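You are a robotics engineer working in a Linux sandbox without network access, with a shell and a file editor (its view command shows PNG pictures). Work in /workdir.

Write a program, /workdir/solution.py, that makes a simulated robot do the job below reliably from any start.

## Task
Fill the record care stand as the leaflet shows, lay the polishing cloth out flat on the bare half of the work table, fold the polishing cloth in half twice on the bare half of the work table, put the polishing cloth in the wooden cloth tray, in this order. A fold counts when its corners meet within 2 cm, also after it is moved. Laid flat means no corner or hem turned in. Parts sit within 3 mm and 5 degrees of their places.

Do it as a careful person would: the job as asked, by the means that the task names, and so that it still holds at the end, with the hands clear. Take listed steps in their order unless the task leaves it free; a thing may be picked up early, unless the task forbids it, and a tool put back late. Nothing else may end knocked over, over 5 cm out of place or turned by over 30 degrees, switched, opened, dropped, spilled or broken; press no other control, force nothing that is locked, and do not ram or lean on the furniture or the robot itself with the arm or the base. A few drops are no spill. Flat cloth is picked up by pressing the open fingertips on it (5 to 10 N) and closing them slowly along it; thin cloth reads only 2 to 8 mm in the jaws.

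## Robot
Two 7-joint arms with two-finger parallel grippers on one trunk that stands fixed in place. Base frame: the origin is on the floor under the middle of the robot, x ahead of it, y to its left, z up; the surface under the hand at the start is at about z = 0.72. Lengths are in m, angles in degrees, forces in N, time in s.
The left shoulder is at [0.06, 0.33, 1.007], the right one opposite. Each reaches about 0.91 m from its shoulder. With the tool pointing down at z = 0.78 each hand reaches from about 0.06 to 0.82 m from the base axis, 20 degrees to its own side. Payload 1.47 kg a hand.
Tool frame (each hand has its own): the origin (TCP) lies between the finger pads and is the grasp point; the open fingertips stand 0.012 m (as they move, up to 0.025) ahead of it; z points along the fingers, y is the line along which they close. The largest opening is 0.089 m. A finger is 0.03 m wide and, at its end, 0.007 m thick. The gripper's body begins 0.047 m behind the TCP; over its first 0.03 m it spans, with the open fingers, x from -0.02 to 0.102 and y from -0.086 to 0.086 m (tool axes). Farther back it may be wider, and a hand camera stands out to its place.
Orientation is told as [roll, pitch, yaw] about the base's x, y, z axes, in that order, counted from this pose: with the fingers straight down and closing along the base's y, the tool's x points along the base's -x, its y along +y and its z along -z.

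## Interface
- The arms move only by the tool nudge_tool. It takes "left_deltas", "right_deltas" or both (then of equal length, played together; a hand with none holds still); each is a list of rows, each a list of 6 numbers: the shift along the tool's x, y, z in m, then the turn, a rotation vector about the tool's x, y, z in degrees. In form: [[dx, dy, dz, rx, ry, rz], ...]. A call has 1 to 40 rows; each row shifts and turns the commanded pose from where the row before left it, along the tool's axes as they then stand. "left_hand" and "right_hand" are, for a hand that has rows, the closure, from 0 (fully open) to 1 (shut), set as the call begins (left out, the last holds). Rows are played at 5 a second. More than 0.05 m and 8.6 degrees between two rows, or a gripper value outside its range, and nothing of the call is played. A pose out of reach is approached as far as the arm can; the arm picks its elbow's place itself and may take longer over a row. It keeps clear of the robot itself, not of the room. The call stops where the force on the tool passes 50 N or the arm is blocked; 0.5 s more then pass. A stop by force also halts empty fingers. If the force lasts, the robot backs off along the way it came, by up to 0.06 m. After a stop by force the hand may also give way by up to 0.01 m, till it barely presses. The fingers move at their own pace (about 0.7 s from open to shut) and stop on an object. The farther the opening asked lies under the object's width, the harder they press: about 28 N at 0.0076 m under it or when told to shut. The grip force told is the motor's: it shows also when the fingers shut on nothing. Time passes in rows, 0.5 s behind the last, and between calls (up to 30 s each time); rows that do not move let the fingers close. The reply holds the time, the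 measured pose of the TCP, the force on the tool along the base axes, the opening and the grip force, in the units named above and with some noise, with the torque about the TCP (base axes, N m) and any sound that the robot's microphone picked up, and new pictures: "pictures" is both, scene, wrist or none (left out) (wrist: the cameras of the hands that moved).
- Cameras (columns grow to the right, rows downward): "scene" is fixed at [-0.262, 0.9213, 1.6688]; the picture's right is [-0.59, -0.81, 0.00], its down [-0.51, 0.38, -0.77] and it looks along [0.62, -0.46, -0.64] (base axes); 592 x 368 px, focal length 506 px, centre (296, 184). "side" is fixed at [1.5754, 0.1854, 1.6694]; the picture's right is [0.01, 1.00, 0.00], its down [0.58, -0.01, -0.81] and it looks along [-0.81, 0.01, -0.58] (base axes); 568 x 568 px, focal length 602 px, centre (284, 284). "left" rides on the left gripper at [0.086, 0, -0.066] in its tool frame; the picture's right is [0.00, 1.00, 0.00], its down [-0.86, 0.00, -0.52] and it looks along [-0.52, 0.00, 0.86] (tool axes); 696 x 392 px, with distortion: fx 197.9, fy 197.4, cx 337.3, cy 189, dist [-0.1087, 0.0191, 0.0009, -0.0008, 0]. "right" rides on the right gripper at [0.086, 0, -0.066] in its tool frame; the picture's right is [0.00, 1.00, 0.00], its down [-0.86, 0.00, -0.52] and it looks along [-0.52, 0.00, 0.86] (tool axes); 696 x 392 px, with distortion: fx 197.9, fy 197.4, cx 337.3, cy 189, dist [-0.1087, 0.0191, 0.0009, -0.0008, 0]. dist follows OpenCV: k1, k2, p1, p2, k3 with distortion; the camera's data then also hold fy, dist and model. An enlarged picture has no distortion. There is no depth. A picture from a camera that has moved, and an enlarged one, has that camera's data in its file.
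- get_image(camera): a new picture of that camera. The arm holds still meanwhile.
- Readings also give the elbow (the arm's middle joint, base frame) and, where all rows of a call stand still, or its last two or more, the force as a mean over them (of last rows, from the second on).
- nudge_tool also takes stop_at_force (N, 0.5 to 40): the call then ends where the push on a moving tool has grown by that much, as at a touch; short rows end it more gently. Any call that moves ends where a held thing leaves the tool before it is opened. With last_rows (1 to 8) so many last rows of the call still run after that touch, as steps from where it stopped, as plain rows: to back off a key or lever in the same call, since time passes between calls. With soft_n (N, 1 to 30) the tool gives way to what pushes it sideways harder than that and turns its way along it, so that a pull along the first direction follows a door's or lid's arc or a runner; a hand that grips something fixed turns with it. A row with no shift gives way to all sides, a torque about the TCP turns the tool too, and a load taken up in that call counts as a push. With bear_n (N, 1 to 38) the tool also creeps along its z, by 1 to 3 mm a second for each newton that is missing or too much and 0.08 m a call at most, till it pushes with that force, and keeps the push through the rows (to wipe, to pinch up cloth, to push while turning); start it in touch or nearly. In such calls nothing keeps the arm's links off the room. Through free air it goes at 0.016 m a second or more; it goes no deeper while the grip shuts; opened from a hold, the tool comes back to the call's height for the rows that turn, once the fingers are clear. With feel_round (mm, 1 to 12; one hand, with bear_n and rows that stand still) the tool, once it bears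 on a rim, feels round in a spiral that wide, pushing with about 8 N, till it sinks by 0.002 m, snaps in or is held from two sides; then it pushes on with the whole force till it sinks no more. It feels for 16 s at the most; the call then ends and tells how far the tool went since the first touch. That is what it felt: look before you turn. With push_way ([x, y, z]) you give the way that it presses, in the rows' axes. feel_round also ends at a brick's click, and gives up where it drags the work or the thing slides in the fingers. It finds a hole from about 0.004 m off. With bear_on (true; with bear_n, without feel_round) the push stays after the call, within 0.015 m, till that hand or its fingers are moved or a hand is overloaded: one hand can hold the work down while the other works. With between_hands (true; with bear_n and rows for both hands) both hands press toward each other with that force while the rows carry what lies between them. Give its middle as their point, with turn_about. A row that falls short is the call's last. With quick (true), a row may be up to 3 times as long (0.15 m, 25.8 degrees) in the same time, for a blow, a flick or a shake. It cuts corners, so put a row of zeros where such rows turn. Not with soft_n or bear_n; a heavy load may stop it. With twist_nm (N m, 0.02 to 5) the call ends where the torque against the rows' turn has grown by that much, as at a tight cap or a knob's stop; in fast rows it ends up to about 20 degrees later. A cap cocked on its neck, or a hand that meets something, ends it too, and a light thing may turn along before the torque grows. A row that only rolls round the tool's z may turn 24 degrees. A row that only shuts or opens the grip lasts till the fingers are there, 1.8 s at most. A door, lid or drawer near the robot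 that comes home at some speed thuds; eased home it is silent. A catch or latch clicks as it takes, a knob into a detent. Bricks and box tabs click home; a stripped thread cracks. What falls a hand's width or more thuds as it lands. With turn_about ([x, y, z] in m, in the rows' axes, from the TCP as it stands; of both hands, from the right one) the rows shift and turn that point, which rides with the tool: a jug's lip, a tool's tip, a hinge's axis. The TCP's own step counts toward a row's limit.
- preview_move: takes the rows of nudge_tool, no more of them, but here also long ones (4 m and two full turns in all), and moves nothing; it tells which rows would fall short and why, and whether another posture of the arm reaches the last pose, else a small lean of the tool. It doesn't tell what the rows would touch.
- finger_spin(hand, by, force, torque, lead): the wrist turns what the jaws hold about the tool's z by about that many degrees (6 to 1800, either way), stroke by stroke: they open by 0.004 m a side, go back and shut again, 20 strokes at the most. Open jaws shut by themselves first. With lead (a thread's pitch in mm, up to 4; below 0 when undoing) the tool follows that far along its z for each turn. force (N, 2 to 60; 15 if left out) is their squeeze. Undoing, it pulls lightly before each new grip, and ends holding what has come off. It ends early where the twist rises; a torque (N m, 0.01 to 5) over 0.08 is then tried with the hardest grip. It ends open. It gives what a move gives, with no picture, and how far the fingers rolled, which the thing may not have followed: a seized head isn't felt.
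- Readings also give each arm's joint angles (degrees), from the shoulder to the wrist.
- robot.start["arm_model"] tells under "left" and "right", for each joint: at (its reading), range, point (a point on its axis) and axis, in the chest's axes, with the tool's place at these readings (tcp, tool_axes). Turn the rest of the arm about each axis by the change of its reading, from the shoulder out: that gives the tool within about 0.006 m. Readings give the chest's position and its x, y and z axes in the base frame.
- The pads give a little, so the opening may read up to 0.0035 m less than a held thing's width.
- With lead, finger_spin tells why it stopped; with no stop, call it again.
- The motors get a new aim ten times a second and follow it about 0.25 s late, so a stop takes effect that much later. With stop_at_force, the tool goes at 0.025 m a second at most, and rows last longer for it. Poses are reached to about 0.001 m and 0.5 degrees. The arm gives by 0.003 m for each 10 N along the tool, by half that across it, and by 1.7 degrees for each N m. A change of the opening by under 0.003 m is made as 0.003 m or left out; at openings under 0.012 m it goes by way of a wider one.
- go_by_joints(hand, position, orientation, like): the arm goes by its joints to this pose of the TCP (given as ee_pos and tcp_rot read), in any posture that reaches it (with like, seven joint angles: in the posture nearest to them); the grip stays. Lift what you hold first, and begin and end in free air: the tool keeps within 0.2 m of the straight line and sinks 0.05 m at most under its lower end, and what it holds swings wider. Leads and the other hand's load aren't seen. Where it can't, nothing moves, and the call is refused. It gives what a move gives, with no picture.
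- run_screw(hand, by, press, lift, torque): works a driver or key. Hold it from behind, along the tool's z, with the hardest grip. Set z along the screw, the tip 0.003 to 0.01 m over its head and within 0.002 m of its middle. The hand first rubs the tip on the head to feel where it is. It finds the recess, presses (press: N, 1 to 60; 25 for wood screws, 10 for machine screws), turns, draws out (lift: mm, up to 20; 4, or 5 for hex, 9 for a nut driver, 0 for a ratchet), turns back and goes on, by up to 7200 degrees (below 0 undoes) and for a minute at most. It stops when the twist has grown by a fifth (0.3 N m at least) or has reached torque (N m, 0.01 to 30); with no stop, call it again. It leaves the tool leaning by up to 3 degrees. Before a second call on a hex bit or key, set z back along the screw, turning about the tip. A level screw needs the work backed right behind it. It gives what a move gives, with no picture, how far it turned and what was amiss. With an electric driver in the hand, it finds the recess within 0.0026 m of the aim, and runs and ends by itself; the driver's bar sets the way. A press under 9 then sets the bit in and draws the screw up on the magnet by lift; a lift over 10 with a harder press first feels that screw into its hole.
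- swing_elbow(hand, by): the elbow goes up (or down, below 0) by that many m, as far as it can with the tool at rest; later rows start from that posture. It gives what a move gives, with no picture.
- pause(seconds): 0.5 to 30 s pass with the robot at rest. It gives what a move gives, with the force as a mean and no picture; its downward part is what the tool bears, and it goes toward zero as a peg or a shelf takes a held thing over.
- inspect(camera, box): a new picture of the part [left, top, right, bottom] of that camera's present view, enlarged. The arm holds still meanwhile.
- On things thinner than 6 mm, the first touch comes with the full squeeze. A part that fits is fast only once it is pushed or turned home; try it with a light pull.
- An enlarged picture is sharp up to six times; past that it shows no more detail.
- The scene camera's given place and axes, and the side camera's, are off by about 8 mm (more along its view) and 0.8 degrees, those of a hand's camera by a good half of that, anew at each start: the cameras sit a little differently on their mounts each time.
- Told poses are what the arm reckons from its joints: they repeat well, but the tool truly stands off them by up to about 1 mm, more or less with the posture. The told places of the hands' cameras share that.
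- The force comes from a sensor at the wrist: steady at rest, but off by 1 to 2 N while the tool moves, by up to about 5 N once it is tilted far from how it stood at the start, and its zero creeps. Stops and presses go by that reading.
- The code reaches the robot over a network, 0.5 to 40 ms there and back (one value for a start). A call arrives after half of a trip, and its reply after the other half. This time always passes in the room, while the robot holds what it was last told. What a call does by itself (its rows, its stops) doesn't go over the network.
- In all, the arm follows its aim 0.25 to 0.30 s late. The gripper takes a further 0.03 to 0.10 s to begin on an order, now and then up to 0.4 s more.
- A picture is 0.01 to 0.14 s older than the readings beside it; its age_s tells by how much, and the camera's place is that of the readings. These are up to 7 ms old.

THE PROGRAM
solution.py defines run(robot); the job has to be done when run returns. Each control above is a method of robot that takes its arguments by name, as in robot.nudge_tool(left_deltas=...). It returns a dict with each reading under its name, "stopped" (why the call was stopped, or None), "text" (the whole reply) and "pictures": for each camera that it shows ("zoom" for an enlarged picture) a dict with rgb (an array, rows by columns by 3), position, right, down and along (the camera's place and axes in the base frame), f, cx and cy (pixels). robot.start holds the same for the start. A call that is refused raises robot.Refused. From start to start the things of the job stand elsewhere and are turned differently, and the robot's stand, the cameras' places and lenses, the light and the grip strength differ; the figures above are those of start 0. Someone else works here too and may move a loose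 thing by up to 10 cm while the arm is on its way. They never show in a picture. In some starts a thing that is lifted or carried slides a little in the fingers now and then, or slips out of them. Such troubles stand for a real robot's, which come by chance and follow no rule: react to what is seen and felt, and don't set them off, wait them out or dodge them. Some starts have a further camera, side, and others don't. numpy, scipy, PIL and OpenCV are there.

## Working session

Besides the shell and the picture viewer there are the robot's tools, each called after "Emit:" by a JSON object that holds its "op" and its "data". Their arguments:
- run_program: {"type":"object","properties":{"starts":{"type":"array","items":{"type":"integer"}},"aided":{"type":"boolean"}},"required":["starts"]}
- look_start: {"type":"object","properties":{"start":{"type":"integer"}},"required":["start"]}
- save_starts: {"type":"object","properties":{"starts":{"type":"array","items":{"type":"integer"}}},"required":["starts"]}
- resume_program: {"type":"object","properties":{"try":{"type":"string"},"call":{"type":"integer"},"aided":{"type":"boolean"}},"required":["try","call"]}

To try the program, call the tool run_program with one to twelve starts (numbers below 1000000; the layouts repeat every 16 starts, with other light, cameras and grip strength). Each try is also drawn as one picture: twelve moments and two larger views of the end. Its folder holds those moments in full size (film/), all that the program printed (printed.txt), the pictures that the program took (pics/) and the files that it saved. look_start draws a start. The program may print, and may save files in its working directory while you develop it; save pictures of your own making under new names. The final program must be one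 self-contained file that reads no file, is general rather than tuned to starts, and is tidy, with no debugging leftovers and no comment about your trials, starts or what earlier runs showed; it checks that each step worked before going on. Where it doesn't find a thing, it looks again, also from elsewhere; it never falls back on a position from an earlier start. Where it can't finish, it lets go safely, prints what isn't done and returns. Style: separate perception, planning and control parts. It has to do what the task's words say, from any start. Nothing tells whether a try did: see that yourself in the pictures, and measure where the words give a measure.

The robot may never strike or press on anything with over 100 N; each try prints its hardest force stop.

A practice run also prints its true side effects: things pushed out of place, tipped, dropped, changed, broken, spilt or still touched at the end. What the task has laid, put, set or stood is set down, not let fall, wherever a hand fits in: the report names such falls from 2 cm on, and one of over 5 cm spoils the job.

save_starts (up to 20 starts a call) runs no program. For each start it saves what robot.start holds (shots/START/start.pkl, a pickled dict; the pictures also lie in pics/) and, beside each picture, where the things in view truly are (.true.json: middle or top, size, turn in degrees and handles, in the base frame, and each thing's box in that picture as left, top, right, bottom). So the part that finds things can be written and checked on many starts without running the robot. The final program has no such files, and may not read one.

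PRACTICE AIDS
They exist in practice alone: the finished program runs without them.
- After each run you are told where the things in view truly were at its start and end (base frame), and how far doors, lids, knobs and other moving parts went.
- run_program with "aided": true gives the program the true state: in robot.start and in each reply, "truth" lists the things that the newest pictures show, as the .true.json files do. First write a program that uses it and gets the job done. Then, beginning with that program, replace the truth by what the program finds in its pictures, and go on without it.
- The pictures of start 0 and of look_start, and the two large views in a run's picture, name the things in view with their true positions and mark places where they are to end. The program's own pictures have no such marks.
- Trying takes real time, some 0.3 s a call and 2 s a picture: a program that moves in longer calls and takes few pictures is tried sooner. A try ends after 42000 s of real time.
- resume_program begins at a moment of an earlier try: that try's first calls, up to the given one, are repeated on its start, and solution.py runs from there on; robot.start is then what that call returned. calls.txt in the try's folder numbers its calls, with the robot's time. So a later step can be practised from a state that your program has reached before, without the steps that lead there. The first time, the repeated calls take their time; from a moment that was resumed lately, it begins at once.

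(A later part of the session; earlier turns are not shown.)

```bash
cd /workdir && sed -n 298,330p src/i_cloth.py; cat src/f_cloth.py
```

```text
    def take_by(self, grips, clear, **forces):
        """Pinches the cloth with the right hand at one of the grips: the first in reach, or a later one after a setback."""
        bench = self.bench
        choices = ((grip_pose("right", bench.frame.carrying(grip), opening, bench.obstacles()), opening) for grip, opening in grips)
        choices = list(itertools.islice((choice for choice in choices if choice[0]), self.setbacks + 1))
        if not choices:
            raise Setback("the cloth is out of reach")
        bench.rest("left")
        bench.pinch({"right": choices[-1][0]}, choices[-1][1], clear, **forces)
        self.peek('first')

    def trail(self, track):
        """Lifts what the right hand holds till it hangs free, and lays it out toward the tray in a long shape."""
        self.bench.carry({"right": [self.bench.tip("right") + UP * 0.08, [0.14, 0.06, 0.40], [0.14, 0.08, 0.40], [0.14, 0.02, 0.34], *track]}, 0.17)

    def lay_out(self):
        """Lays what the right hand holds on the strip, so that its lowest point, which is a corner, lies at the left."""
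        self.trail([[0.15, -0.11, 0.1], [0.15, -0.17, 0.012]])
        self.bench.let_go(["right"])
        self.tail = LEFTWARD

    def loosen(self, outline):
        """Lifts the top layer by its middle, so that folds fall open, and lays the cloth out again."""
        self.take_by([(middle_grip(outline, self.bench.tray_lane()), CREASE_OPENING)], 0.02, force=7, last_force=3)
        self.lay_out()

    def stretch(self, stance=None):
        """Draws the hands apart till the cloth between them is taut. Returns the span at which they can carry it."""
        middle = self.midway()
        self.bench.lead({side: [middle + sign * 0.17 * LEFTWARD] for side, sign in SIDES.items()}, 0.05, stance, rest=0, stop_at_force=2.5)
        self.bench.check_hold()
        return self.span() - 0.006
# ======================================================================================
# Planning: where to pinch the cloth and how to lead it
# ======================================================================================

HALF = CLOTH_SIDE / 2
AHEAD, LEFTWARD = np.eye(3)[:2]
CORNERS = np.array([[-1, -1, 0], [1, -1, 0], [1, 1, 0], [-1, 1, 0]], float)
HEM_INSET = 0.052
SIDE_INSET = 0.028
CREASE_OPENING = 0.046
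GATHER_OPENING = 0.074
GATHERED_LENGTH = 0.2435
EDGE_OPENING = 0.034
PINCH_FORCE = 10
FLAT_WITHIN = 0.0105
SIZES = ((CLOTH_SIDE, CLOTH_SIDE), (HALF, CLOTH_SIDE), (HALF, HALF))

# Stances are the yaws of hands that work side by side: with their cameras inward, both to the right, or outward.
WIDE = {"left": 90, "right": -90}
NARROW = {"left": 90, "right": 90}
CLOSE = {"left": -90, "right": 90}
LEAST_SPANS = ((WIDE, 0.257), (NARROW, 0.207))


def fingertips(pose, gap=0.0):
    return pose.at + fingertip_reach(gap) * pose.axes[:, 2]


def tip_pose(side, tip, axes):
    """The pose of the tool that has its shut fingertips at tip, leaning as much as the arm needs."""
    for _ in range(2):
        axes = within_reach(side, Pose(tip - fingertip_reach(0.0) * axes[:, 2], axes)).axes
    return Pose(tip - fingertip_reach(0.0) * axes[:, 2], axes)


def pinch_pose(side, point, closing, opening, turn=100, obstacles=()):
    """The pose that has both open fingertips level at a point, closing along a heading, or None.
    Of the two ways round, it takes the one whose wrist is turned nearest to turn."""
    skin = hand_shape(opening).skin(0.015)
    for lean in range(0, 21, 2):
        tip = point + UP * 0.015 * np.sin(np.radians(lean))
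        leaning = [tool_axes(0, pitch, yaw) for pitch in (-lean, lean) for yaw in (closing - 90, closing + 90)]
        poses = [Pose(tip - fingertip_reach(opening) * axes[:, 2], axes) for axes in leaning]
        for pose in sorted(poses, key=lambda pose: abs(wrist_turn(side, pose) - turn)):
            if (all(reachable(side, pose.shifted(UP * rise), MOST_TURN) for rise in (0, 0.05))
                    and (clearances(pose.world(skin), obstacles) > 0.012).all()):
                return pose
    return None


def press_pose(side, frame, point):
    """The pose that has the shut fingertips at a point of the frame, leaning about its y so that their whole width bears."""
    for lean in range(41):
        axes = turned(LEFTWARD * -np.radians(lean)) @ tool_axes(0, 0, WIDE[side])
        pose = frame.carrying(Pose(point + UP * 0.007 * np.sin(np.radians(lean)) - fingertip_reach(0.0) * axes[:, 2], axes))
        if stretch(side, pose) < ARM_LENGTH - 0.008:
            break
    return pose


def upright(side, pose, tip):
    """Axes with the fingers straight down and as near to the pose's yaw as the wrist allows at tip."""
    turn = wrist_turn(side, pose) + SIDES[side] * wrapped(heading(pose.at - SHOULDERS[side]) - heading(tip - SHOULDERS[side]))
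    return tool_axes(0, 0, yaw_for(side, tip, np.clip(turn, 15, MOST_TURN)))


def side_gaps(outline, oblong, size, corner_margin=0.02):
    """For the near, right, far and left side of an oblong, how far points along it lie outside the outline."""
    corners = oblong.world(CORNERS * [*size, 0] / 2)
    gaps = []
    for a, b in zip(np.roll(corners, 1, axis=0), corners):
        gaps.append(outline.gap(np.linspace(a + corner_margin * unit(b - a), b - corner_margin * unit(b - a), 40)))
    return np.array(gaps)


def open_hem(outline):
    """The near side, if most of the cloth lies open and that side is straight and long enough for both hands:
    a frame on it with x inward, and the room that there is along it for two pinches. Else None."""
    side, length = outline.straight_side(180)
    places = np.arange(0.019 - length / 2, length / 2 - 0.019, 0.001)
    pads = [side.world([[HEM_INSET + x, place, 0] for x in (-0.027, 0.027)]) for place in places]
    places = places[[outline.gap(pair).max() < -0.01 for pair in pads]]
    if (outline.area < 0.53 * CLOTH_SIDE ** 2 or length > 0.34 or abs(heading(side.axes[:, 0])) > 32
            or len(places) < 1000 * LEAST_SPANS[-1][1] or np.abs(places).max() < length / 2 - 0.03):
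        return None
    return side.carrying(Pose(LEFTWARD * (places[0] + places[-1]) / 2)), np.ptp(places)


def paired_pinches(frame, line, span, stance):
    """Poses for both hands that pinch across a line so far apart, or None. line is its middle, with y along it."""
    poses, line = {}, frame.carrying(line)
    for side, sign in SIDES.items():
        wish = line.carrying(Pose(sign * span / 2 * LEFTWARD, tool_axes(0, 0, stance[side])))
        poses[side] = pinch_pose(side, wish.at, heading(line.axes[:, 0]), CREASE_OPENING, wrist_turn(side, wish))
        if not poses[side] or np.linalg.norm(wish.turn_to(poses[side])) > 45 or frame.local(wish.at)[0] < 0.042:
            return None
    return poses


def hem_pinches(frame, outline):
    """Poses for both hands that pinch the near side by its ends, and their stance; or None."""
    found = open_hem(outline)
    if not found:
        return None
    side, room = found
    stance, least = next((choice for choice in LEAST_SPANS if choice[1] <= room), LEAST_SPANS[-1])
    poses = paired_pinches(frame, side.carrying(Pose(AHEAD * HEM_INSET)), max(room - 0.018, least), stance)
    return poses and (poses, stance)


def close_pinch(side, line, place, opening):
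    """The pose of a hand that pinches across a line close beside the other hand, at a place along the line's y."""
    axes = tool_axes(0, 0, CLOSE[side])
    return line.carrying(Pose(place * LEFTWARD - fingertip_reach(opening) * axes[:, 2], axes))


def crease_pinch(packet):
    """The right hand's pose for taking the folded cloth by the middle of its last crease: one fingertip bears on
    the cloth just behind the crease, which lifts it, and the other is rolled down to the table before it."""
    axes = turned(LEFTWARD * np.radians(4)) @ tool_axes(0, 0, -90)
    tip = np.array([HALF / 2 - 0.023 + EDGE_OPENING / 2, 0, 0.002])
    return packet.carrying(Pose(tip - fingertip_reach(EDGE_OPENING) * axes[:, 2], axes))


def faults(outline, square):
    """For each of the square's CORNERS, how far the outline strays from it or from the sides next to it."""
    sides = side_gaps(outline, square, SIZES[0])
    sides = np.maximum(sides + 0.002, -sides - 0.001)
    beside = np.maximum(sides[:, 20:].max(axis=1), np.roll(sides[:, :20].max(axis=1), -1))
    return np.maximum(outline.gap(square.world(CORNERS * HALF)), beside)


def find_folded(outline, folds, facing):
    """The pose of the cloth if the outline shows it neatly folded so many times, or None. Its x points to the last
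    crease, which lies about along the heading facing."""
    oblong = fit_oblong(outline, SIZES[folds], facing)
    sides = side_gaps(outline, oblong, SIZES[folds])
    excess = -(np.median(sides[:2], axis=1) + np.median(sides[2:], axis=1))
    return oblong if np.abs(sides).max() < 0.012 and excess.max() < 0.011 else None


def lies_in_tray(outline, tray):
    """Whether the outline is that of the twice folded cloth and lies within the walls of the tray at this pose."""
    packet = fit_oblong(outline, SIZES[2], heading(tray.axes[:, 0]))
    return (np.abs(tray.local(outline.points)[:, :2]).max() < TRAY_ROOM / 2 + 0.003
            and np.abs(side_gaps(outline, packet, SIZES[2])).max() < 0.018)


def lies_at(pose, goal, distance, angle):
    return apart(pose.at, goal.at) < distance and np.linalg.norm(pose.turn_to(goal)) < angle


def grip_pose(side, grip, opening, obstacles):
    """A pose for pinching at a grip, closing as nearly along its x as the arm can, or None."""
    for swerve in (0, 15, -15, 30, -30, 45, -45, 60, -60, 75, -75, 90):
        pose = pinch_pose(side, grip.at, heading(grip.axes[:, 0]) + swerve, opening, obstacles=obstacles)
        if pose is not None and wrist_turn(side, pose) < 250:
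            return pose
    return None


def has_footing(points, tray):
    """How far each point lies within the places where fingers can stand: off the tray's rim and the table's edge."""
    points = np.atleast_2d(points)
    off_rim = np.abs(np.abs(tray.local(points)[:, :2]).max(axis=1) - TRAY_ROOM / 2)
    return np.minimum(off_rim - 0.03, points[:, 0] - 0.018)


def middle_grip(outline, tray):
    """The grip that lies deepest in the outline."""
    points = outline.middle + outline.plan.cells[::4, ::4].reshape(-1, 3)
    return Pose(points[np.minimum(-outline.gap(points), has_footing(points, tray)).argmax()])


def tip_grips(outline, tray, way):
    """Grips by the outline's tips, each with the fingers' opening, beginning with the tip that lies farthest in one way."""
    grips, corners = [], outline.corners()
    for point, inward, angle in sorted(outline.spikes(), key=lambda spike: -spike[0] @ way):
        corner = next((corner for corner in corners if apart(corner.at, point) < 0.02), None)
        depth, opening = (0.025, 0.03) if corner is None else (0.038, 0.038)
        if corner is not None:
            point, inward = corner.at, unit(corner.axes[:, 0] + corner.axes[:, 1])
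        for more in (0.0, 0.012):
            grip = Pose(point + (depth + more) * inward, about_up(heading(inward) + 90))
            if angle < 125 and has_footing(grip.at, tray)[0] > 0:
                grips.append((grip, opening + more))
    return grips


def shoulder_grip(outline, held, asides):
    """A grip far from the held point, and far aside from the line to the cloth's end, which is its diagonal.
    There it is near to a corner that shares a hem with the held one. asides are the angles from that line to choose from."""
    held = at_height(held, 0)
    diagonal = heading(max(outline.points - held, key=np.linalg.norm))
    pads = [[x * (CREASE_OPENING / 2 + 0.004), y, 0] for x in (-1, 0, 1) for y in (0, 0.013)]
    places = itertools.product(np.arange(0.18, 0.291, 0.005), asides)
    for distance, aside in sorted(places, key=lambda place: -150 * place[0] - abs(place[1])):
        grip = Pose(held, about_up(diagonal + aside - 90)).carrying(Pose(LEFTWARD * distance))
        if outline.gap(grip.world(pads)).max() < -0.007 and grip.world(pads)[:, 0].min() > 0.008:
            return grip
    return None
```

```bash
cd /workdir && cat src/a_head.py src/d_cloth.py src/g_control.py src/z_run.py
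```

```text
"""Fill the record care stand, then lay the polishing cloth flat, fold it twice and put it in its tray.

The file has five parts: geometry, what is known of the things, perception, planning and control,
followed by the steps of the job. Lengths are in m and angles in degrees unless a comment says otherwise.
"""

import contextlib
import itertools
from dataclasses import dataclass

import cv2
import numpy as np
from scipy import ndimage
from scipy.spatial.transform import Rotation

# ======================================================================================
# Perception: the table's edge, the tray and the cloth
# ======================================================================================

def find_table_edge(view, board):
    """A frame on the table's near edge beside the board, with its x into the table, or None."""
    plan = Plan(Pose(at_height(board.world([-0.15, -0.3, 0]), TABLE_Z), board.axes), 0.3, 0.002)
    wood = plan.of(view, 2 * view.tones[..., 0] - view.tones[..., 2])
    known = ndimage.binary_erosion(plan.known(view), iterations=3)
    rise = known * ndimage.gaussian_filter(wood, (1, 2), order=(1, 0))
    rows, columns = np.arange(len(rise)), np.flatnonzero(known.sum(axis=0) > 60)[::3]
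    if len(columns) < 30:
        return None
    slopes = np.arange(-0.3, 0.301, 0.01)
    lines = np.round(rows[:, None, None] + slopes[:, None] * (columns - len(rise) // 2)).astype(int)
    merits = np.percentile(rise[np.clip(lines, 0, len(rise) - 1), columns], 40, axis=-1)
    if merits.max() < 0.03:
        return None
    near = np.clip(lines[np.unravel_index(merits.argmax(), merits.shape)] + np.arange(-2, 3)[:, None], 0, len(rise) - 1)
    weights = np.maximum(rise[near, columns], 0) ** 2
    points = plan.cells[near, columns]
    slope, offset = np.polyfit(points[..., 1].ravel(), points[..., 0].ravel(), 1, w=np.sqrt(weights).ravel())
    return plan.frame.carrying(Pose([offset, 0, 0], about_up(-np.degrees(np.arctan(slope)))))


def fit_tray(view, guess):
    """The tray as the view shows it near a guess, or None."""
    guesses = [Body(TRAY, guess.at, guess.axes @ about_up(turn)) for turn in range(-5, 6)]
    return locate([view], guesses, 0.014, (), 0.35)


def find_tray(view, edge):
    """The tray, as a dark square on the table, or None."""
    plan = Plan(edge.carrying(Pose([0.42, -0.25, 0.012])), 0.5, 0.005)
    redness = view.tones[..., 0] - 1.5 * view.tones[..., 1]
    pose = find_pattern(view, redness, plan, lambda deep, wide, _: (deep < 0.113) & (wide < 0.113))
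    return pose and fit_tray(view, pose)


def yellowness(view):
    """How yellow each pixel is, in a measure by which wood and all greys are alike."""
    red, green, blue = np.moveaxis(np.log(cv2.GaussianBlur(view.rgb, (0, 0), 1.0) + 4.0), -1, 0)
    return (green - blue) + 2 * (green - red)


class Outline:
    """What all the views show as covered by the cloth, about some middle and at its height, in the bench's frame."""

    def __init__(self, views, bench, middle):
        self.middle = at_height(middle, 0)
        self.plan = Plan(bench.carrying(Pose(middle)), 0.42, 0.0012)
        seen, bare, self.least_tint = False, False, np.inf
        for view in views:
            tint, known = self.plan.of(view, yellowness(view)), self.plan.known(view)
            if known.any():
                self.least_tint = np.percentile(tint[known], 25) + 0.22
                seen, bare = seen | known, bare | (known & (tint < self.least_tint))
        covered = np.broadcast_to(seen & ~bare, self.plan.cells.shape[:2]).astype(np.uint8)
        covered = cv2.morphologyEx(covered, cv2.MORPH_CLOSE, np.ones((3, 3), np.uint8))
        contours = cv2.findContours(covered, cv2.RETR_EXTERNAL, cv2.CHAIN_APPROX_NONE)[0]
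        contour = max(contours, key=cv2.contourArea, default=np.zeros((1, 1, 2), np.int32))
        inside = cv2.drawContours(np.zeros_like(covered), [contour], 0, 1, cv2.FILLED)
        self.area = float(inside.sum()) * self.plan.step ** 2
        self.centre = self.middle + (self.plan.cells[inside > 0].mean(axis=0) if self.area else 0)
        self.gaps = self.plan.step * (cv2.distanceTransform(1 - inside, cv2.DIST_L2, 5) - cv2.distanceTransform(inside, cv2.DIST_L2, 5))
        self.points = self.evenly_spaced(self.middle + self.plan.cells[contour[:, 0, 1], contour[:, 0, 0]])
        ahead = np.roll(self.points, -5, axis=0) - np.roll(self.points, 5, axis=0)
        self.normals = unit(np.cross(ahead, UP))
        if ((self.points - self.centre) * self.normals).sum() < 0:
            self.points, self.normals = self.points[::-1], -self.normals[::-1]

    @staticmethod
    def evenly_spaced(points):
        """Points 1 mm apart along a closed line."""
        points = ndimage.gaussian_filter1d(points, 1.0, axis=0, mode="wrap")
        lengths = np.r_[0, np.cumsum(np.linalg.norm(np.diff(points, axis=0), axis=1))]
        return np.c_[tuple(np.interp(np.arange(0, lengths[-1] + 1e-4, 0.001), lengths, values) for values in points.T)]

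    def gap(self, points):
        """How far each point lies outside the outline; below zero inside it."""
        cells = (np.atleast_2d(points) - self.middle - self.plan.cells[0, 0]) / self.plan.step
        return ndimage.map_coordinates(self.gaps, cells[:, :2].T, order=1, mode="nearest")

    def disagreement(self, view, margin=0.015):
        """The area that a later view shows as covered in a band outside the outline, or as bare well inside it."""
        covered = self.plan.of(view, yellowness(view)) > self.least_tint
        wrong = self.plan.known(view) & np.where(covered, np.abs(self.gaps - 2 * margin) < margin, self.gaps < -margin)
        return float(ndimage.binary_opening(wrong, iterations=3).sum()) * self.plan.step ** 2

    def later_length(self, view, line):
        """How long a later view shows the cloth to be along the x of a frame in the base frame."""
        plan = Plan(line.shifted(UP * 0.004), 0.2, 0.001)
        covered = plan.known(view) & (plan.of(view, yellowness(view)) > self.least_tint)
        places = plan.cells[covered[:, np.abs(plan.cells[0, :, 1]) < 0.008].mean(axis=1) > 0.5, 0, 0]
        return float(np.ptp(places)) if len(places) else 0.0

    def later_share(self, view, point):
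        """What share of the table about a point in the base frame a later view shows as covered."""
        plan = Plan(Pose(point), 0.025, 0.002)
        known = plan.known(view)
        return float((known & (plan.of(view, yellowness(view)) > self.least_tint)).sum() / max(known.sum(), 1))

    def straight_side(self, facing):
        """The longest straight stretch that faces about along a heading: its middle as a frame with x inward, and its length."""
        best, side = self.points[:0], Pose(self.centre, about_up(facing + 180))
        for yaw in facing + 180 + np.arange(-44, 45, 2):
            points = self.points[self.normals @ about_up(yaw)[:, 0] < -0.87]
            depths = points @ about_up(yaw)[:, 0]
            for depth in depths[::8]:
                if (np.abs(depths - depth) < 0.008).sum() > len(best):
                    best, side = points[np.abs(depths - depth) < 0.008], Pose(self.centre, about_up(yaw))
        if len(best) < 20:
            return side, 0.0
        deep, along, _ = side.local(best).T
        slope, offset = np.polyfit(along, deep, 1)
        middle = (along.min() + along.max()) / 2
        return side.carrying(Pose([offset + slope * middle, middle, 0], about_up(-np.degrees(np.arctan(slope))))), np.ptp(along) + 0.006

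    def spikes(self, arm=25):
        """The outline's outward corners, the sharpest first: each as its place, the way inward and its angle."""
        before, after = (unit(np.roll(self.points, shift, axis=0) - self.points) for shift in (arm, -arm))
        angles = np.degrees(np.arctan2(np.cross(after, before)[:, 2], (after * before).sum(axis=1))) % 360
        sharpest = np.flatnonzero((angles == ndimage.minimum_filter1d(angles, 2 * arm + 1, mode="wrap")) & (angles < 140))
        return [(self.points[k], unit(before[k] + after[k]), angles[k]) for k in sharpest[np.argsort(angles[sharpest])]]

    def corners(self, arm=70, tip=20):
        """The outline's square corners that have straight sides, each as a frame with x and y along those sides."""
        found = []
        for point, _, _ in self.spikes():
            run = np.roll(self.points, -np.linalg.norm(self.points - point, axis=1).argmin(), axis=0)
            after, before = run[tip:arm], run[-arm:-tip]
            if len(run) < 4 * arm:
                break
            axes = about_up(heading(unit(after[-1] - after[0]) + np.cross(unit(before[0] - before[-1]), UP)))
            across = [(before @ axes)[:, 0], (after @ axes)[:, 1]]
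            corner = Pose(axes @ [across[0].mean(), across[1].mean(), 0], axes)
            if max(map(np.ptp, across)) < 0.008 and apart(corner.at, point) < 0.02:
                found.append(corner)
        return found


def fit_oblong(outline, size, facing=0.0):
    """The pose of an oblong of this size (along its x and y) that has as much of the outline on its sides as can be.
    Its x lies within 45 degrees of the heading facing."""
    half, best, most = np.array(size) / 2, None, -np.inf
    places = np.arange(-0.1, 0.1001, 0.002)[:, None]
    for yaw in facing + np.arange(-45, 45, 1.5):
        axes = about_up(yaw)
        points, normals = (outline.points[::4] - outline.centre) @ axes, outline.normals[::4] @ axes
        shift, merit = np.zeros(3), 0.0
        for k in (0, 1):
            facing = np.where(np.abs(normals[:, k]) > 0.96, np.sign(normals[:, k]), np.nan)
            merits = (np.abs(points[:, k] - places - facing * half[k]) < 0.004).sum(axis=1)
            merits = merits - 0.5 * (np.abs(points[:, k] - places) > half[k] + 0.008).sum(axis=1)
            shift[k], merit = places[merits.argmax(), 0], merit + merits.max()
        if merit > most:
            best, most = Pose(outline.centre + axes @ shift, axes), merit

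    def residuals(change):
        pose = best.carrying(Pose([*change[:2], 0], about_up(change[2])))
        misses = np.abs(pose.local(outline.points)[:, :2]) - half
        return misses.max(axis=1), np.ones(len(misses))

    for scale in (0.003, 0.002):
        change = solve(lambda change: (residuals(change)[0] / scale, residuals(change)[1]), np.array([0.005, 0.005, 2.0]), 1.0)
        best = best.carrying(Pose([*change[:2], 0], about_up(change[2])))
    return best
# ======================================================================================
# Control: moving the hands and taking pictures
# ======================================================================================

class Setback(Exception):
    """A step didn't work, but may work when it is tried again."""


class Unfinished(Exception):
    """The job can't be carried on."""


class Rig:
    """The robot, with its latest readings. Poses are in the base frame."""

    def __init__(self, robot):
        self.robot = robot
        self.readings = dict(robot.start)
        self.lenses = robot.start["pictures"]
        self.cameras = {name: Camera() for name in self.lenses}

    def call(self, control, **arguments):
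        reply = getattr(self.robot, control)(**arguments)
        self.readings.update(reply)
        return reply

    def pose(self, side):
        return Pose(self.readings[f"{side}_ee_pos"], tool_axes(*self.readings[f"{side}_tcp_rot"]))

    def gap(self, side):
        return self.readings[f"{side}_finger_gap"]

    def grip(self, side):
        return self.readings[f"{side}_grip_force"]

    def hand(self, side, whole=True):
        return Body(hand_shape(self.gap(side), whole), self.pose(side).at, self.pose(side).axes)

    def force(self, side):
        return np.array(self.readings[f"{side}_wrist_force"])

    def torque(self, side):
        """The torque on the tool, about its own axes."""
        return np.array(self.readings[f"{side}_wrist_torque"]) @ self.pose(side).axes

    def move(self, paths, speed=0.2, gaps=None, rest=2, **options):
        """Moves each hand of paths through its waypoints (as many for each), starting and ending gently.
        gaps are openings to take as the move begins. Returns why the move was stopped, or None."""
        tracks = {side: [self.pose(side), *path] for side, path in paths.items()}
        legs = np.max([[max(np.linalg.norm(b.at - a.at) * 5 / speed, np.linalg.norm(a.turn_to(b)) / 7.5) + 1e-6
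                        for a, b in zip(track, track[1:])] for track in tracks.values()], axis=0)
        marks = np.r_[0, np.cumsum(legs)]
        count = int(np.ceil(marks[-1])) + (2 if marks[-1] > 1 else 0)
        paces = np.minimum(np.minimum(np.arange(count) + 1, count - np.arange(count)) / 3, 1)
        places = np.interp(np.cumsum(paces) / paces.sum() * marks[-1], marks, np.arange(len(marks)))
        rows = {}
        for side, track in tracks.items():
            legs_reached = np.minimum(places.astype(int), len(track) - 2)
            poses = [track[0], *(track[leg].toward(track[leg + 1], place - leg) for leg, place in zip(legs_reached, places))]
            rows[side] = [[*map(float, a.local(b.at)), *map(float, a.turn_to(b))] for a, b in zip(poses, poses[1:])]
        stopped = self.play({side: rows[side] + [[0.0] * 6] * rest for side in rows}, gaps, **options)
        if not stopped and any(np.linalg.norm(self.pose(side).at - path[-1].at) > 0.02 for side, path in paths.items()):
            return "the arm fell short of its goal"
        return stopped

    def play(self, rows, gaps=None, **options):
        closures = {f"{side}_hand": float(np.clip(1 - gap / WIDEST_GAP, 0, 1)) for side, gap in (gaps or {}).items()}
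        for first in range(0, len(next(iter(rows.values()))), 40):
            deltas = {f"{side}_deltas": side_rows[first:first + 40] for side, side_rows in rows.items()}
            stopped = self.call("nudge_tool", **deltas, **closures, **options)["stopped"]
            if stopped:
                return stopped
            closures = {}
        return None

    def hold(self, sides, rows=2, gap=None, **options):
        """Keeps the hands still for some rows, while their fingers go to the opening gap if one is given."""
        return self.play({side: [[0.0] * 6] * rows for side in sides}, None if gap is None else dict.fromkeys(sides, gap), **options)

    def settle(self, side, goal):
        """Takes out what is left sideways between the hand and a goal that it has nearly reached."""
        for _ in range(3):
            if apart(self.pose(side).at, goal.at) < 0.0006:
                break
            self.move({side: [goal]}, speed=0.05, rest=1)

    def take_posture(self, side, position, yaw):
        """Goes by the joints to a pose in free air, with the elbow up and the last joint on its outer side."""
        joints = [0, 0, 0, 90, 0, 90, -135]
        self.call("go_by_joints", hand=side, position=position, orientation=[0, 0, yaw], like=joints)

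    def look(self, name, points=None):
        """A view from a camera, enlarged to the given points, or of all that it sees."""
        lens = self.lenses[name]
        size = np.array(lens["rgb"].shape[1::-1])
        low, high = np.zeros(2), size
        if points is not None:
            camera = (self.pose(name).carrying(HAND_CAMERA) if name in SIDES
                      else Pose(lens["position"], np.c_[lens["right"], lens["down"], lens["along"]]))
            seen = camera.local(points)
            pixels = seen[:, :2] / np.maximum(seen[:, 2:], 0.02)
            squared = np.minimum((pixels ** 2).sum(axis=1, keepdims=True), 4.0)
            k1, k2 = lens.get("dist", (0, 0))[:2]
            pixels = np.clip(pixels * (1 + k1 * squared + k2 * squared ** 2) * lens["f"] + [lens["cx"], lens["cy"]], 0, size)
            half = size / 2 * np.clip((np.ptp(pixels, axis=0) / size).max(), 0.17, 1.0)
            middle = np.clip((pixels.min(axis=0) + pixels.max(axis=0)) / 2, half, size - half)
            low, high = middle - half, middle + half
        picture = self.call("inspect", camera=name, box=[int(round(edge)) for edge in (*low, *high)])["pictures"]["zoom"]
        return View(picture, self.cameras[name], [self.hand(side, side != name) for side in SIDES])
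def run(robot):
    rig = Rig(robot)
    rig.move({"right": [RESTING["right"]]})
    rig.take_posture("left", *PARKED["left"])
    stand = StandWork(rig)
    stand.fill()
    bench = Bench(rig, stand.board)
    bench.survey()
    ClothWork(rig, bench).finish()
    bench.rest(*BOTH)
```

```bash
cd /workdir && cat build.py dbg.py xp.py xq.py e2.py sq.py pick.py al.py oc.py p1.py
```

```text
import glob,sys
# build.py final | build.py [extra files...]
parts=[open(f).read().strip('\n') for f in sorted(glob.glob('/workdir/src/*.py'))]
text='\n\n\n'.join(parts)+'\n'
if sys.argv[1:]!=['final']:
    for f in sys.argv[1:]: text+='\n\n'+open(f).read()
    text+=open('/workdir/dbg.py').read()
open('/workdir/solution.py','w').write(text); compile(text,'solution.py','exec'); print(len(text.splitlines()),'lines')


# ---- development logging (not part of the final file) ----
import time as _time, pickle as _pickle, traceback as _tb
np.set_printoptions(precision=1, suppress=True, linewidth=200)
_T0 = _time.time(); _LOG = []; _N = [0]; _RIG = [None]; _TRUTH = {}; _LAST = ['']
def log(*a):
    with open('log.txt', 'a') as f: print('%5.1f' % (_RIG[0].readings['time'] if _RIG[0] else 0), *a, file=f)
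def _draw(view, bs, name):
    im = view.rgb[..., ::-1].astype(np.uint8).copy()
    for b in bs:
        m = EdgeMatches(view, b, [o for o in bs if o is not b], 0.001)
        for u, w in zip(view.project(b.world(m.points)), m.weights): cv2.circle(im, tuple(int(x) for x in np.round(u)), 1, (0, 255, 0) if w > .3 else (255, 0, 255), -1)
    cv2.imwrite('d%03d_%s.png' % (_N[0], name), im)
_call = Rig.call
def _logged(self, control, **a):
    if __import__('os').path.exists('/workdir/STOPFILE') or __import__('os').path.exists('STOPFILE'): raise RuntimeError('stopped by hand')
    _RIG[0] = self; r = _call(self, control, **a); _N[0] += 1
    t = r.get('truth')
    if t: _TRUTH.update({x['name']: x for x in (t['things'] if isinstance(t, dict) else t)})
    if control == 'inspect':
        _pickle.dump((r['pictures']['zoom'], a['camera'], self.cameras[a['camera']].mount, self.cameras[a['camera']].gains, {s: (self.pose(s).at, self.pose(s).axes, self.gap(s)) for s in SIDES}, dict(_TRUTH)), open('v%03d.pkl' % _N[0], 'wb'))
        log('#%d look' % _N[0], a['camera'])
    else:
        sides = [s for s in SIDES if s + '_deltas' in a or a.get('hand') == s]
        log('#%d' % _N[0], control[:5], len(a.get('left_deltas') or a.get('right_deltas') or []), {k: (round(v, 2) if isinstance(v, float) else v) for k, v in a.items() if 'deltas' not in k and k != 'push_way'} or '',
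            *['%s %s %s gap %.1f g%.0f F%s' % (s[0], self.pose(s).at * 1000, np.array(self.readings[s + '_tcp_rot']), self.gap(s) * 1000, self.readings[s + '_grip_force'], self.force(s)) for s in sides], ('STOP ' + r['stopped'][:60]) if r.get('stopped') else '')
        _LAST[0] = r.get('text', '')
        if 'feel_round' in a or 'sound' in r and r['sound']: log('   ', r['text'][:300].replace('\n', ' '), r.get('sound'))
    return r
Rig.call = _logged
_move = Rig.move
def _moved(self, *a, **k):
    r = _move(self, *a, **k)
    if r and 'fell short' in r: log('   SHORT', _LAST[0][:260].replace('\n', ' '), self.readings['left_joint angles'], self.readings['right_joint angles'])
    return r
Rig.move = _moved
def _wrap(cls, name, after=None):
    f = getattr(cls, name)
    def g(self, *a, **k):
        name in ('recheck', 'search') or log('>', name, *[x.name for x in a if isinstance(x, Part)])
        try: r = f(self, *a, **k)
        except Setback as e: log('< SETBACK', name, e); raise
        if after: after(self, r, *a)
        return r
    setattr(cls, name, g)
def _err(name, body):
    t = _TRUTH.get(name)
    return (body.middle - t['centre']) * 1000 if t else None
def _after_stand(self, r):
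    log('mount', self.rig.cameras['left'].mount * 1000, 'stand', _err('record care stand', self.stand), round(self.stand.yaw, 2))
_wrap(StandWork, 'find_stand', _after_stand)
for _n in ('find_part', 'pick', 'insert', 'put_in', 'back_off'): _wrap(StandWork, _n)
_wrap(StandWork, 'recheck', lambda self, r, part, body, *a: log('  recheck', None if r is None else ((r.at - body.at) * 1000, _err(part.name, r))))
_wrap(StandWork, 'search', lambda self, r, parts, views: log('  search', [p.name.split()[-1] + ':' + ('seated' if p in self.seated else str(_err(p.name, self.loose[p])) if p in self.loose else 'LOST') for p in parts]))
_ns = StandWork.note_slide
def _note_slide(self, view):
    load = self.load; was = load.as_seen; e = self.seat(load.part).put(self.rig.pose(self.side).carrying(was)); seen, merit = self.seen_in_hand(view, e, self.things())
    _ns(self, view)
    log('  slide', 'TAKEN' if load.as_seen is not was else '', (seen.at - was.at) * 1000, was.turn_to(seen), 'ev0 %.2f unmoved %.2f fit %.2f' % (load.merit, evidence(view, e, self.things()), merit), 'stand ev %.2f' % evidence(view, fit(self.stand, view, [e, *self.other_parts()]), [e, *self.other_parts()]))
StandWork.note_slide = _note_slide
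for _n in ('loosen', 'settle', 'bring_near', 'turn_over', 'take_by', 'lay_out', 'spread_by', 'lay_by_near_hem', 'comb_out', 'pull_in', 'smooth', 'fold_first', 'fold_second', 'shift', 'put_away'):
    if hasattr(ClothWork, _n): _wrap(ClothWork, _n)
_run = run
def run(robot):
    try: _run(robot)
    except Exception: log(_tb.format_exc()); print(_tb.format_exc()[-200:])
    log('done real %.0f' % (_time.time() - _T0))
# ---- experiment helpers (dev only) ----
import os as _os, pickle as _pk, re as _re
START = int(_re.search(r'start(\d+)', _os.getcwd()).group(1))
_init = Rig.__init__
def _init2(self, robot):
    f = '/workdir/cache/lens%d.pkl' % START
    if 'scene' in robot.start.get('pictures', {}) and 'left' in robot.start['pictures']:
        _pk.dump(robot.start['pictures'], open(f, 'wb'))
    else:
        robot.start['pictures'] = _pk.load(open(f, 'rb')) if _os.path.exists(f) else _pk.load(open('/workdir/shots/%d/start.pkl' % START, 'rb'))['pictures']
    _init(self, robot)
    _RIG[0] = self
    t = robot.start.get('truth')
    if t: _TRUTH.update({x['name']: x for x in (t['things'] if isinstance(t, dict) else t)})
Rig.__init__ = _init2
def true_corners():
    c = _TRUTH['polishing cloth']; k = np.array(c['own_corners'])
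    0 and log('  TRUE corners', (k * 1000).round().astype(int).tolist(), 'open', c['lies_open'], 'top', c['top_z'], 'sides', np.linalg.norm(k - np.roll(k, 1, 0), axis=1) * 1000)
    return k
def snap(rig, cam, pts, name):
    v = rig.look(cam, pts); im = v.rgb[..., ::-1].astype(np.uint8).copy()
    if 'polishing cloth' in _TRUTH:
        for i, u in enumerate(v.project(true_corners())):
            u = tuple(int(x) for x in np.clip(u, -999, 9999)); cv2.circle(im, u, 3, (0, 0, 255), 1); cv2.putText(im, str(i), (u[0] + 4, u[1] - 4), 0, .4, (255, 0, 0), 1)
    cv2.imwrite('s%03d_%s.png' % (_N[0], name), im); return v
def P(x, y, z, roll=0, pitch=0, yaw=0): return Pose([x, y, z], tool_axes(roll, pitch, yaw))
def overhead(rig, c, name, side='left', h=0.36, half=0.19):
    c = at_height(c, TABLE_Z); goal = look_pose(side, c + [-0.12, 0, h], c, 40); now = rig.pose(side)
    up = Pose(at_height(now.at, max(now.at[2], 0.9)), now.axes)
    rig.move({side: [up, *between(side, up, goal)]}); return snap(rig, side, around(c, half), name)
def xpose(s, x, y, z, pitch=0, yaw=90):
    return within_reach(s, Pose([x, y, max(z, 0.745)], turned([0, np.radians(pitch), 0]) @ tool_axes(0, 0, yaw * SIDES[s])))
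def pinch(rig, goals, gap=0.055, bear=7):
    S = list(goals)
    up = {s: Pose(at_height(rig.pose(s).at, max(rig.pose(s).at[2], 0.82)), rig.pose(s).axes) for s in S}
    rig.move({s: [up[s], Pose(at_height(g.at, 0.82), g.axes), Pose(at_height(g.at, 0.76), g.axes)] for s, g in goals.items()}, gaps=dict.fromkeys(S, gap), rest=0)
    rig.move({s: [Pose(at_height(g.at, 0.7425), g.axes)] for s, g in goals.items()}, 0.05, rest=1)
    rig.hold(S, 2, bear_n=bear); rig.hold(S, 2, 0.0, bear_n=bear)
    if max(rig.gap(s) for s in S) > 0.003: rig.hold(S, 2, 0.0, bear_n=3)
def park_right(rig): 
    now = rig.pose('right'); rig.move({'right': [Pose(at_height(now.at, max(now.at[2], 0.85)), now.axes), P(0.42, -0.25, 0.95, yaw=-70)]})
def touch(rig, goals, gap=0.02, bear=5):
    S = list(goals)
    up = {s: Pose(at_height(rig.pose(s).at, max(rig.pose(s).at[2], 0.80)), rig.pose(s).axes) for s in S}
    rig.move({s: [up[s], Pose(at_height(g.at, 0.80), g.axes), Pose(at_height(g.at, 0.765), g.axes)] for s, g in goals.items()}, gaps=dict.fromkeys(S, gap), rest=0)
    rig.move({s: [Pose(at_height(g.at, 0.7212 + fingertip_reach(gap)), g.axes)] for s, g in goals.items()}, 0.05, rest=1)
    rig.hold(S, 2, bear_n=bear)
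def shift(rig, sides, d, speed=0.06, **k):
    return rig.move({s: [rig.pose(s).shifted(np.array(d))] for s in sides}, speed, **k)
def sidepose(s, q, theta=42, psi=0):
    axes = turned([np.radians(-SIDES[s] * theta), 0, 0]) @ tool_axes(0, 0, -SIDES[s] * psi)
    return Pose(np.array(q) - 0.024 * axes[:, 2], axes)
def side_posture(rig, s, pose):
    rpy = Rotation.from_matrix(pose.axes @ FINGERS_DOWN).as_euler('xyz', degrees=True)
    rig.call('go_by_joints', hand=s, position=[float(x) for x in pose.at], orientation=[float(x) for x in rpy], like=[0, 5, 0, 135, 50, 60, 130])
    log(rig.readings[s + '_joint angles'])
def flat_axes(s, el, az, roll):
    k = SIDES[s]; return about_up(k * (90 - az)) @ turned([np.radians(-k * (90 - el)), 0, 0]) @ tool_axes(0, 0, 180 + k * roll)
def flatpose(s, q, el, az, roll, gap=0.0):
    """q: middle of the lower pad's tip line"""
    axes = flat_axes(s, el, az, roll); n = SIDES[s] * axes[:, 1]
    return Pose(np.array(q) + n * gap / 2 - fingertip_reach(gap) * axes[:, 2], axes)
def posture(rig, s, pose, like):
    rpy = Rotation.from_matrix(pose.axes @ FINGERS_DOWN).as_euler('xyz', degrees=True)
    rig.call('go_by_joints', hand=s, position=[float(x) for x in pose.at], orientation=[float(x) for x in rpy], like=like)
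    log(rig.readings[s + '_joint angles'])
RUN = int(_re.search(r'runs/(\d+)', _os.getcwd()).group(1))
# ---- cloth experiment helpers (dev only) ----
def dev_bench(rig, fresh=True):
    f = '/workdir/cache/bench%d.pkl' % START
    if fresh:
        rig.move({"right": [RESTING['right']]})
        rig.take_posture("left", *PARKED["left"])
        sw = StandWork(rig); sw.search = lambda *a: True; sw.find_stand()
        b = Bench(rig, sw.board); b.survey()
        _pk.dump((b.board.at, b.board.axes, b.frame.at, b.frame.axes, b.tray.at, b.tray.axes, b.width, rig.cameras['left'].mount, rig.cameras['left'].gains), open(f, 'wb'))
        t = _TRUTH.get('wooden cloth tray') or _TRUTH.get('tray')
        log('bench', (b.frame.at - b.board.at) * 1000, round(heading(b.frame.axes[:, 0]), 2), 'w %.3f' % b.width, 'tray', t and ((b.tray.at - (t.get('top') or t['centre'])) * 1000, b.tray.yaw - t['yaw'] - 90))
    else:
        d = _pk.load(open(f, 'rb')); b = Bench(rig, Body(BOARD, d[0], d[1])); b.frame = Pose(d[2], d[3]); b.tray = Body(TRAY, d[4], d[5]); b.width = d[6]
        rig.cameras['left'].mount, rig.cameras['left'].gains = d[7:9]
    _BENCH[0] = b
    return b
_BENCH = [None]
_sv = Bench.survey
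def _sv2(b):
    _sv(b); _BENCH[0] = b; rig = b.rig
    _pk.dump((b.board.at, b.board.axes, b.frame.at, b.frame.axes, b.tray.at, b.tray.axes, b.width, rig.cameras['left'].mount, rig.cameras['left'].gains), open('/workdir/cache/bench%d.pkl' % START, 'wb'))
    log('  bench', b.frame.at * 1000, round(heading(b.frame.axes[:, 0]), 2), 'w %.3f' % b.width)
Bench.survey = _sv2
def tc():
    c = _TRUTH.get('polishing cloth')
    if not c: return None
    k = _BENCH[0].frame.local(np.array(c['own_corners']))
    log('  TRUE', (k * 1000).round().astype(int).tolist(), 'open', c['lies_open'], 'top %.0f' % (c['top_z'] * 1000 - 720), 'sides', (np.linalg.norm(k - np.roll(k, 1, 0), axis=1) * 1000).round(), 'MEET %.0f' % (1000 * np.linalg.norm(k[:, None] - k, axis=2).max()))
    return k
def planpic(view, o, name, polys=(), dots=()):
    im = o.plan.of(view, view.rgb)[..., ::-1].astype(np.uint8)[::-1, ::-1].copy(); n = len(im) - 1
    U = lambda p: tuple(n - int(round(x)) for x in ((np.asarray(p) - o.middle - o.plan.cells[0, 0]) / o.plan.step)[1::-1])
    for p in o.points[::4]: cv2.circle(im, U(p), 0, (255, 0, 255), -1)
    for poly in polys: cv2.polylines(im, [np.array([U(p) for p in poly])], True, (0, 0, 255), 1)
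    for p in dots: cv2.drawMarker(im, U(p), (255, 255, 0), cv2.MARKER_CROSS, 9)
    k = tc()
    for i, p in enumerate([] if k is None else k): cv2.circle(im, U(p), 3, (255, 0, 0), 1); cv2.putText(im, str(i), (U(p)[0] + 4, U(p)[1] - 4), 0, .45, (255, 0, 0), 1)
    cv2.imwrite('s%03d_%s.png' % (_N[0], name), im[170:-180, 120:-120])
_VIEW = [None]
_oi = Outline.__init__
def _oi2(self, views, *a, **k): _oi(self, views, *a, **k); self.view = views[0]
Outline.__init__ = _oi2
def _report(self, o):
    size = SIZES[self.folds]; sq = fit_oblong(o, size, self.crease if self.folds else 0)
    cs = sq.world(CORNERS * [*size, 0] / 2); sg = side_gaps(o, sq, size) * 1000
    extra = ('faults', faults(o, sq) * 1000, 'hem', (lambda r: r and (round(heading(r[0].axes[:, 0])), round(r[1] * 1000)))(open_hem(o)), self.remedies) if not self.folds else ('excess', -(np.median(sg[:2], axis=1) + np.median(sg[2:], axis=1)))
    log('  SEEN f%d area %.2f' % (self.folds, o.area / CLOTH_SIDE ** 2), sq.at[:2] * 1000, '%.1f' % heading(sq.axes[:, 0]), 'sides', sg.min(1).round(), sg.max(1).round(), 'corners', (o.gap(cs) * 1000).round(), *extra)
    planpic(o.view, o, 'state', [cs])
_dis = Outline.disagreement
def _dis2(self, view, *a):
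    r = _dis(self, view, *a); log('  DISAGREE %.1f cm2' % (r * 1e4)); return r
Outline.disagreement = _dis2
ClothWork.report = _report
def _note(self, o, g):
    h = open_hem(o); log('  NOTE area %.2f' % (o.area / CLOTH_SIDE ** 2), 'held %.0f' % (o.gap(self.bench.tip('right'))[0] * 1000), 'hem', h and round(h[1] * 1000), 'grip', g and (g.at[:2] * 1000, round(heading(g.axes[:, 0]))))
    planpic(o.view, o, 'kite', [g.world([[-.023, 0, 0], [.023, 0, 0]])] if g else [])
ClothWork.note = _note

def state(c, size, name, height=0.004):
    o = c.observe(height=height); f = fit_oblong(o, size); sg = side_gaps(o, f, size) * 1000
    log('  SEEN', name, 'area %.2f' % (o.area / CLOTH_SIDE ** 2), f.at[:2] * 1000, '%.1f' % heading(f.axes[:, 0]), 'sides', sg.min(1), sg.max(1))
    planpic(o.view, o, name, [f.world(CORNERS * [*size, 0] / 2)]); k = _BENCH[0].frame.local(np.array(_TRUTH['polishing cloth']['own_corners'])); log('  MEET %.0f' % (1000 * np.linalg.norm(k[:, None] - k, axis=2).max())); return f
def peek(rig, name):
    b = _BENCH[0]; snap(rig, 'side' if 'side' in rig.lenses else 'scene', b.frame.world([[x, y, z] for x in (0.05, 0.3) for y in ((-0.13, 0.13) if name == 'hang' else (-0.45, -0.05)) for z in (0, .17 if name == 'hang' else .05)]), name)
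    tc()
def _peek(self, name, v=0, line=None):
    if name == 'tent':
        log('  TENT LEN %.0f' % (1000 * v.later_length(self.rig.look('left'), line.carrying(Pose(LEFTWARD * 0.05)))), 'line', self.bench.frame.local(line.at) * 1000); tc(); return
    log('  GAPS', name, [(round(self.rig.gap(s) * 1000, 1), round(self.rig.grip(s))) for s in BOTH], 'LEN %.0f' % (v * 1000) if v else '')
    if name in ('pinched', 'taken'): jaws(self.rig, name, ['left' if name == 'pinched' else 'right'])
    if name in ('top', 'stretched'): snap(self.rig, 'side' if 'side' in self.rig.lenses else 'scene', self.bench.frame.world([[x, y, z] for x in (0.05, 0.2) for y in (-0.2, 0.2) for z in (0, .42)]), name); tc()
ClothWork.peek = _peek
def jaws(rig, name, sides=BOTH):
    for s in sides: snap(rig, s, rig.pose(s).world([[x, y, z] for x in (0, 0.03) for y in (-0.05, 0.05) for z in (-0.015, 0.07)]), name + '_' + s)
    tc()
def zoomat(rig, cam, p, half, name):
    b = _BENCH[0]; snap(rig, cam, b.frame.world(np.array(p) + half * np.array([[x, y, z] for x in (-1, 1) for y in (-1, 1) for z in (0, .5)])), name)
def closeup(rig, side, p, yaw, name, half=0.035, back=0.12, h=0.12):
    b = _BENCH[0]; eye = b.frame.world(np.array(p) - back * about_up(yaw)[:, 0] + UP * h); ax = tool_axes(0, -25, heading(b.frame.axes[:, 0]) + yaw)
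    b.travel({side: within_reach(side, Pose(eye - ax @ HAND_CAMERA.at, ax))}, 0.06, {side: 0.0}); zoomat(rig, side, p, half, name)
CAP = 480
_tns0 = ClothWork.take_next_step
def _capped(self):
    if self.rig.readings['time'] > CAP + (0, 90, 170)[self.folds]: self.report(self.find_cloth()); raise Unfinished('dev time cap')
    return _tns0(self)
ClothWork.take_next_step = _capped
_lit = lies_in_tray
def lies_in_tray(o, t):
    r = _lit(o, t)
    if r: log('  > INTRAY')
    return r and _RIG[0].readings['time'] > CAP - 140
def run(robot):
    rig = Rig(robot); b = dev_bench(rig, True); c = ClothWork(rig, b)
    try: c.finish(); log('FINISHED')
    except Unfinished as e: log('UNFINISHED', e)
    tc()
import sys,glob,re
# sq.py RUN -> one line per run: sequence of steps with true open fraction
for d in sorted(glob.glob('runs/'+sys.argv[1]+'*')):
    L=open(d+'/log.txt').read().split('\n'); out=[]; on=False; n=0; seen=False
    for l in L:
        m=re.search(r' #(\d+)',l)
        if m: n=int(m.group(1))
        if 'NOTE' in l: seen=True; f='f0'
        if 'SEEN' in l: on=True; seen=True; f=re.search(r'SEEN (f\d)',l).group(1)
        if not on: continue
        if 'TRUE' in l and seen:
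            seen=False; o=float(re.search(r'open ([\d.]+)',l).group(1)); out.append('[%d:%d%s]'%(n,round(o*100),'' if f=='f0' else ' '+f+' m'+re.search(r'MEET (\d+)',l).group(1)))
        m=re.search(r' > (\w+)',l)
        if m: out.append({'draw_out':'out','take_by':'out','spread_by':'spr','lay_by_near_hem':'NEAR','lay_by_far_hem':'FAR','comb_near_hem':'comb','press_corner':'prs','pull_in':'pull','bring_near':'turn','fold_first':'F1','fold_second':'F2'}.get(m.group(1),m.group(1)))
        if 'SETBACK' in l: out.append('!'+('nothing' if "don't hold" in l else 'slip' if 'left the tool' in l else 'short' if 'short' in l else l.split(None,4)[-1][:28]))
        if 'done real' in l: out.append(l.split('done')[1])
    print(d[5:],' '.join(out))
import glob,cv2,numpy as np,sys
# pick.py RUN scale cols start:call ... -> v/a.png
run,k,cols=sys.argv[1],float(sys.argv[2]),int(sys.argv[3]); ims=[]
for a in sys.argv[4:]:
    s,cs=a.split(':')
    for c in cs.split(','):
        for f in sorted(glob.glob(f'runs/{run}_start{s}/s{c}_*.png')):
            i=cv2.imread(f); i=cv2.resize(i,(int(461*k),int(351*k)),interpolation=cv2.INTER_AREA); cv2.putText(i,s+f.split('/')[-1][:-4],(3,12),0,.4,(255,255,255),1); ims.append(i)
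ims+=[0*ims[0]]*(-len(ims)%cols)
cv2.imwrite('v/a.png',np.vstack([np.hstack(ims[i:i+cols]) for i in range(0,len(ims),cols)]))
import glob,cv2,numpy as np,sys
# al.py RUN scale cols [pattern] -> all s*.png of the run
run,k,cols=sys.argv[1],float(sys.argv[2]),int(sys.argv[3]); pat=sys.argv[4:] or ['']; ims=[]
for d in sorted(glob.glob(f'runs/{run}_start*'),key=lambda d:int(d.split('start')[1])):
  for f in sorted(glob.glob(d+'/s[0-9]*.png')):
    if not any(p in f.split('/')[-1] for p in pat): continue
    i=cv2.imread(f); i=cv2.resize(i,(int(461*k),int((351 if 'state' in f or 'kite' in f else 300)*k)),interpolation=cv2.INTER_AREA)
    i=np.vstack([i,np.zeros((int(351*k)-len(i),i.shape[1],3),np.uint8)]); cv2.putText(i,d.split('start')[1]+f.split('/')[-1][:-4],(3,12),0,.4,(255,255,255),1); ims.append(i)
ims+=[0*ims[0]]*(-len(ims)%cols)
cv2.imwrite('v/a.png',np.vstack([np.hstack(ims[i:i+cols]) for i in range(0,len(ims),cols)]))
# offline outlines: states(run) -> list of (start, call, kind, Outline, true corners, open)
from lib import *
def bench_of(s):
    d=pickle.load(open('cache/bench%d.pkl'%s,'rb')); return Pose(d[2],d[3])
def load(run,s,n):
    v,T=loadview(f'runs/{run}_start{s}/v{n:03d}.pkl'); fr=bench_of(s); o=Outline([v],fr,BENCH_MIDDLE+UP*0.0015); o.view=v
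    c=T['polishing cloth']; o.true=fr.local(np.array(c['own_corners'])); o.open=c['lies_open']; o.frame=fr; o.name=f'{s}:{n}'; return o
def listing(run,kind):
    import re
    return [(int(re.search(r'start(\d+)',f).group(1)),int(re.search(r'/s(\d+)_',f).group(1))) for f in sorted(glob.glob(f'runs/{run}_start*/s*_{kind}.png'))]
def pic(o,dots=(),lines=(),k=0.55,text=''):
    im=o.plan.of(o.view,o.view.rgb)[...,::-1].astype(np.uint8)[::-1,::-1].copy(); n=len(im)-1
    U=lambda p:tuple(n-int(round(x)) for x in ((np.asarray(p)-o.middle-o.plan.cells[0,0])/o.plan.step)[1::-1])
    for p in dots: cv2.drawMarker(im,U(p),(255,255,0),cv2.MARKER_CROSS,11,2)
    for a,b in lines: cv2.line(im,U(a),U(b),(0,0,255),3)
    for i,p in enumerate(o.true): cv2.circle(im,U(p),4,(255,0,0),2)
    im=cv2.resize(im[170:-180,120:-120],None,fx=k,fy=k,interpolation=cv2.INTER_AREA); cv2.putText(im,o.name+' '+text,(3,11),0,.4,(255,255,255),1); return im
import re
def sub(f, a, b, n=1):
    s = open(f).read(); assert s.count(a) >= 1, (f, a[:60]); assert n != 1 or s.count(a) == 1, (f, s.count(a), a[:60]); open(f, 'w').write(s.replace(a, b))
def cut(f, start, end, new=''):
    s = open(f).read(); i = s.index(start); j = s.index(end, i + 1); open(f, 'w').write(s[:i] + new + s[j:])
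```

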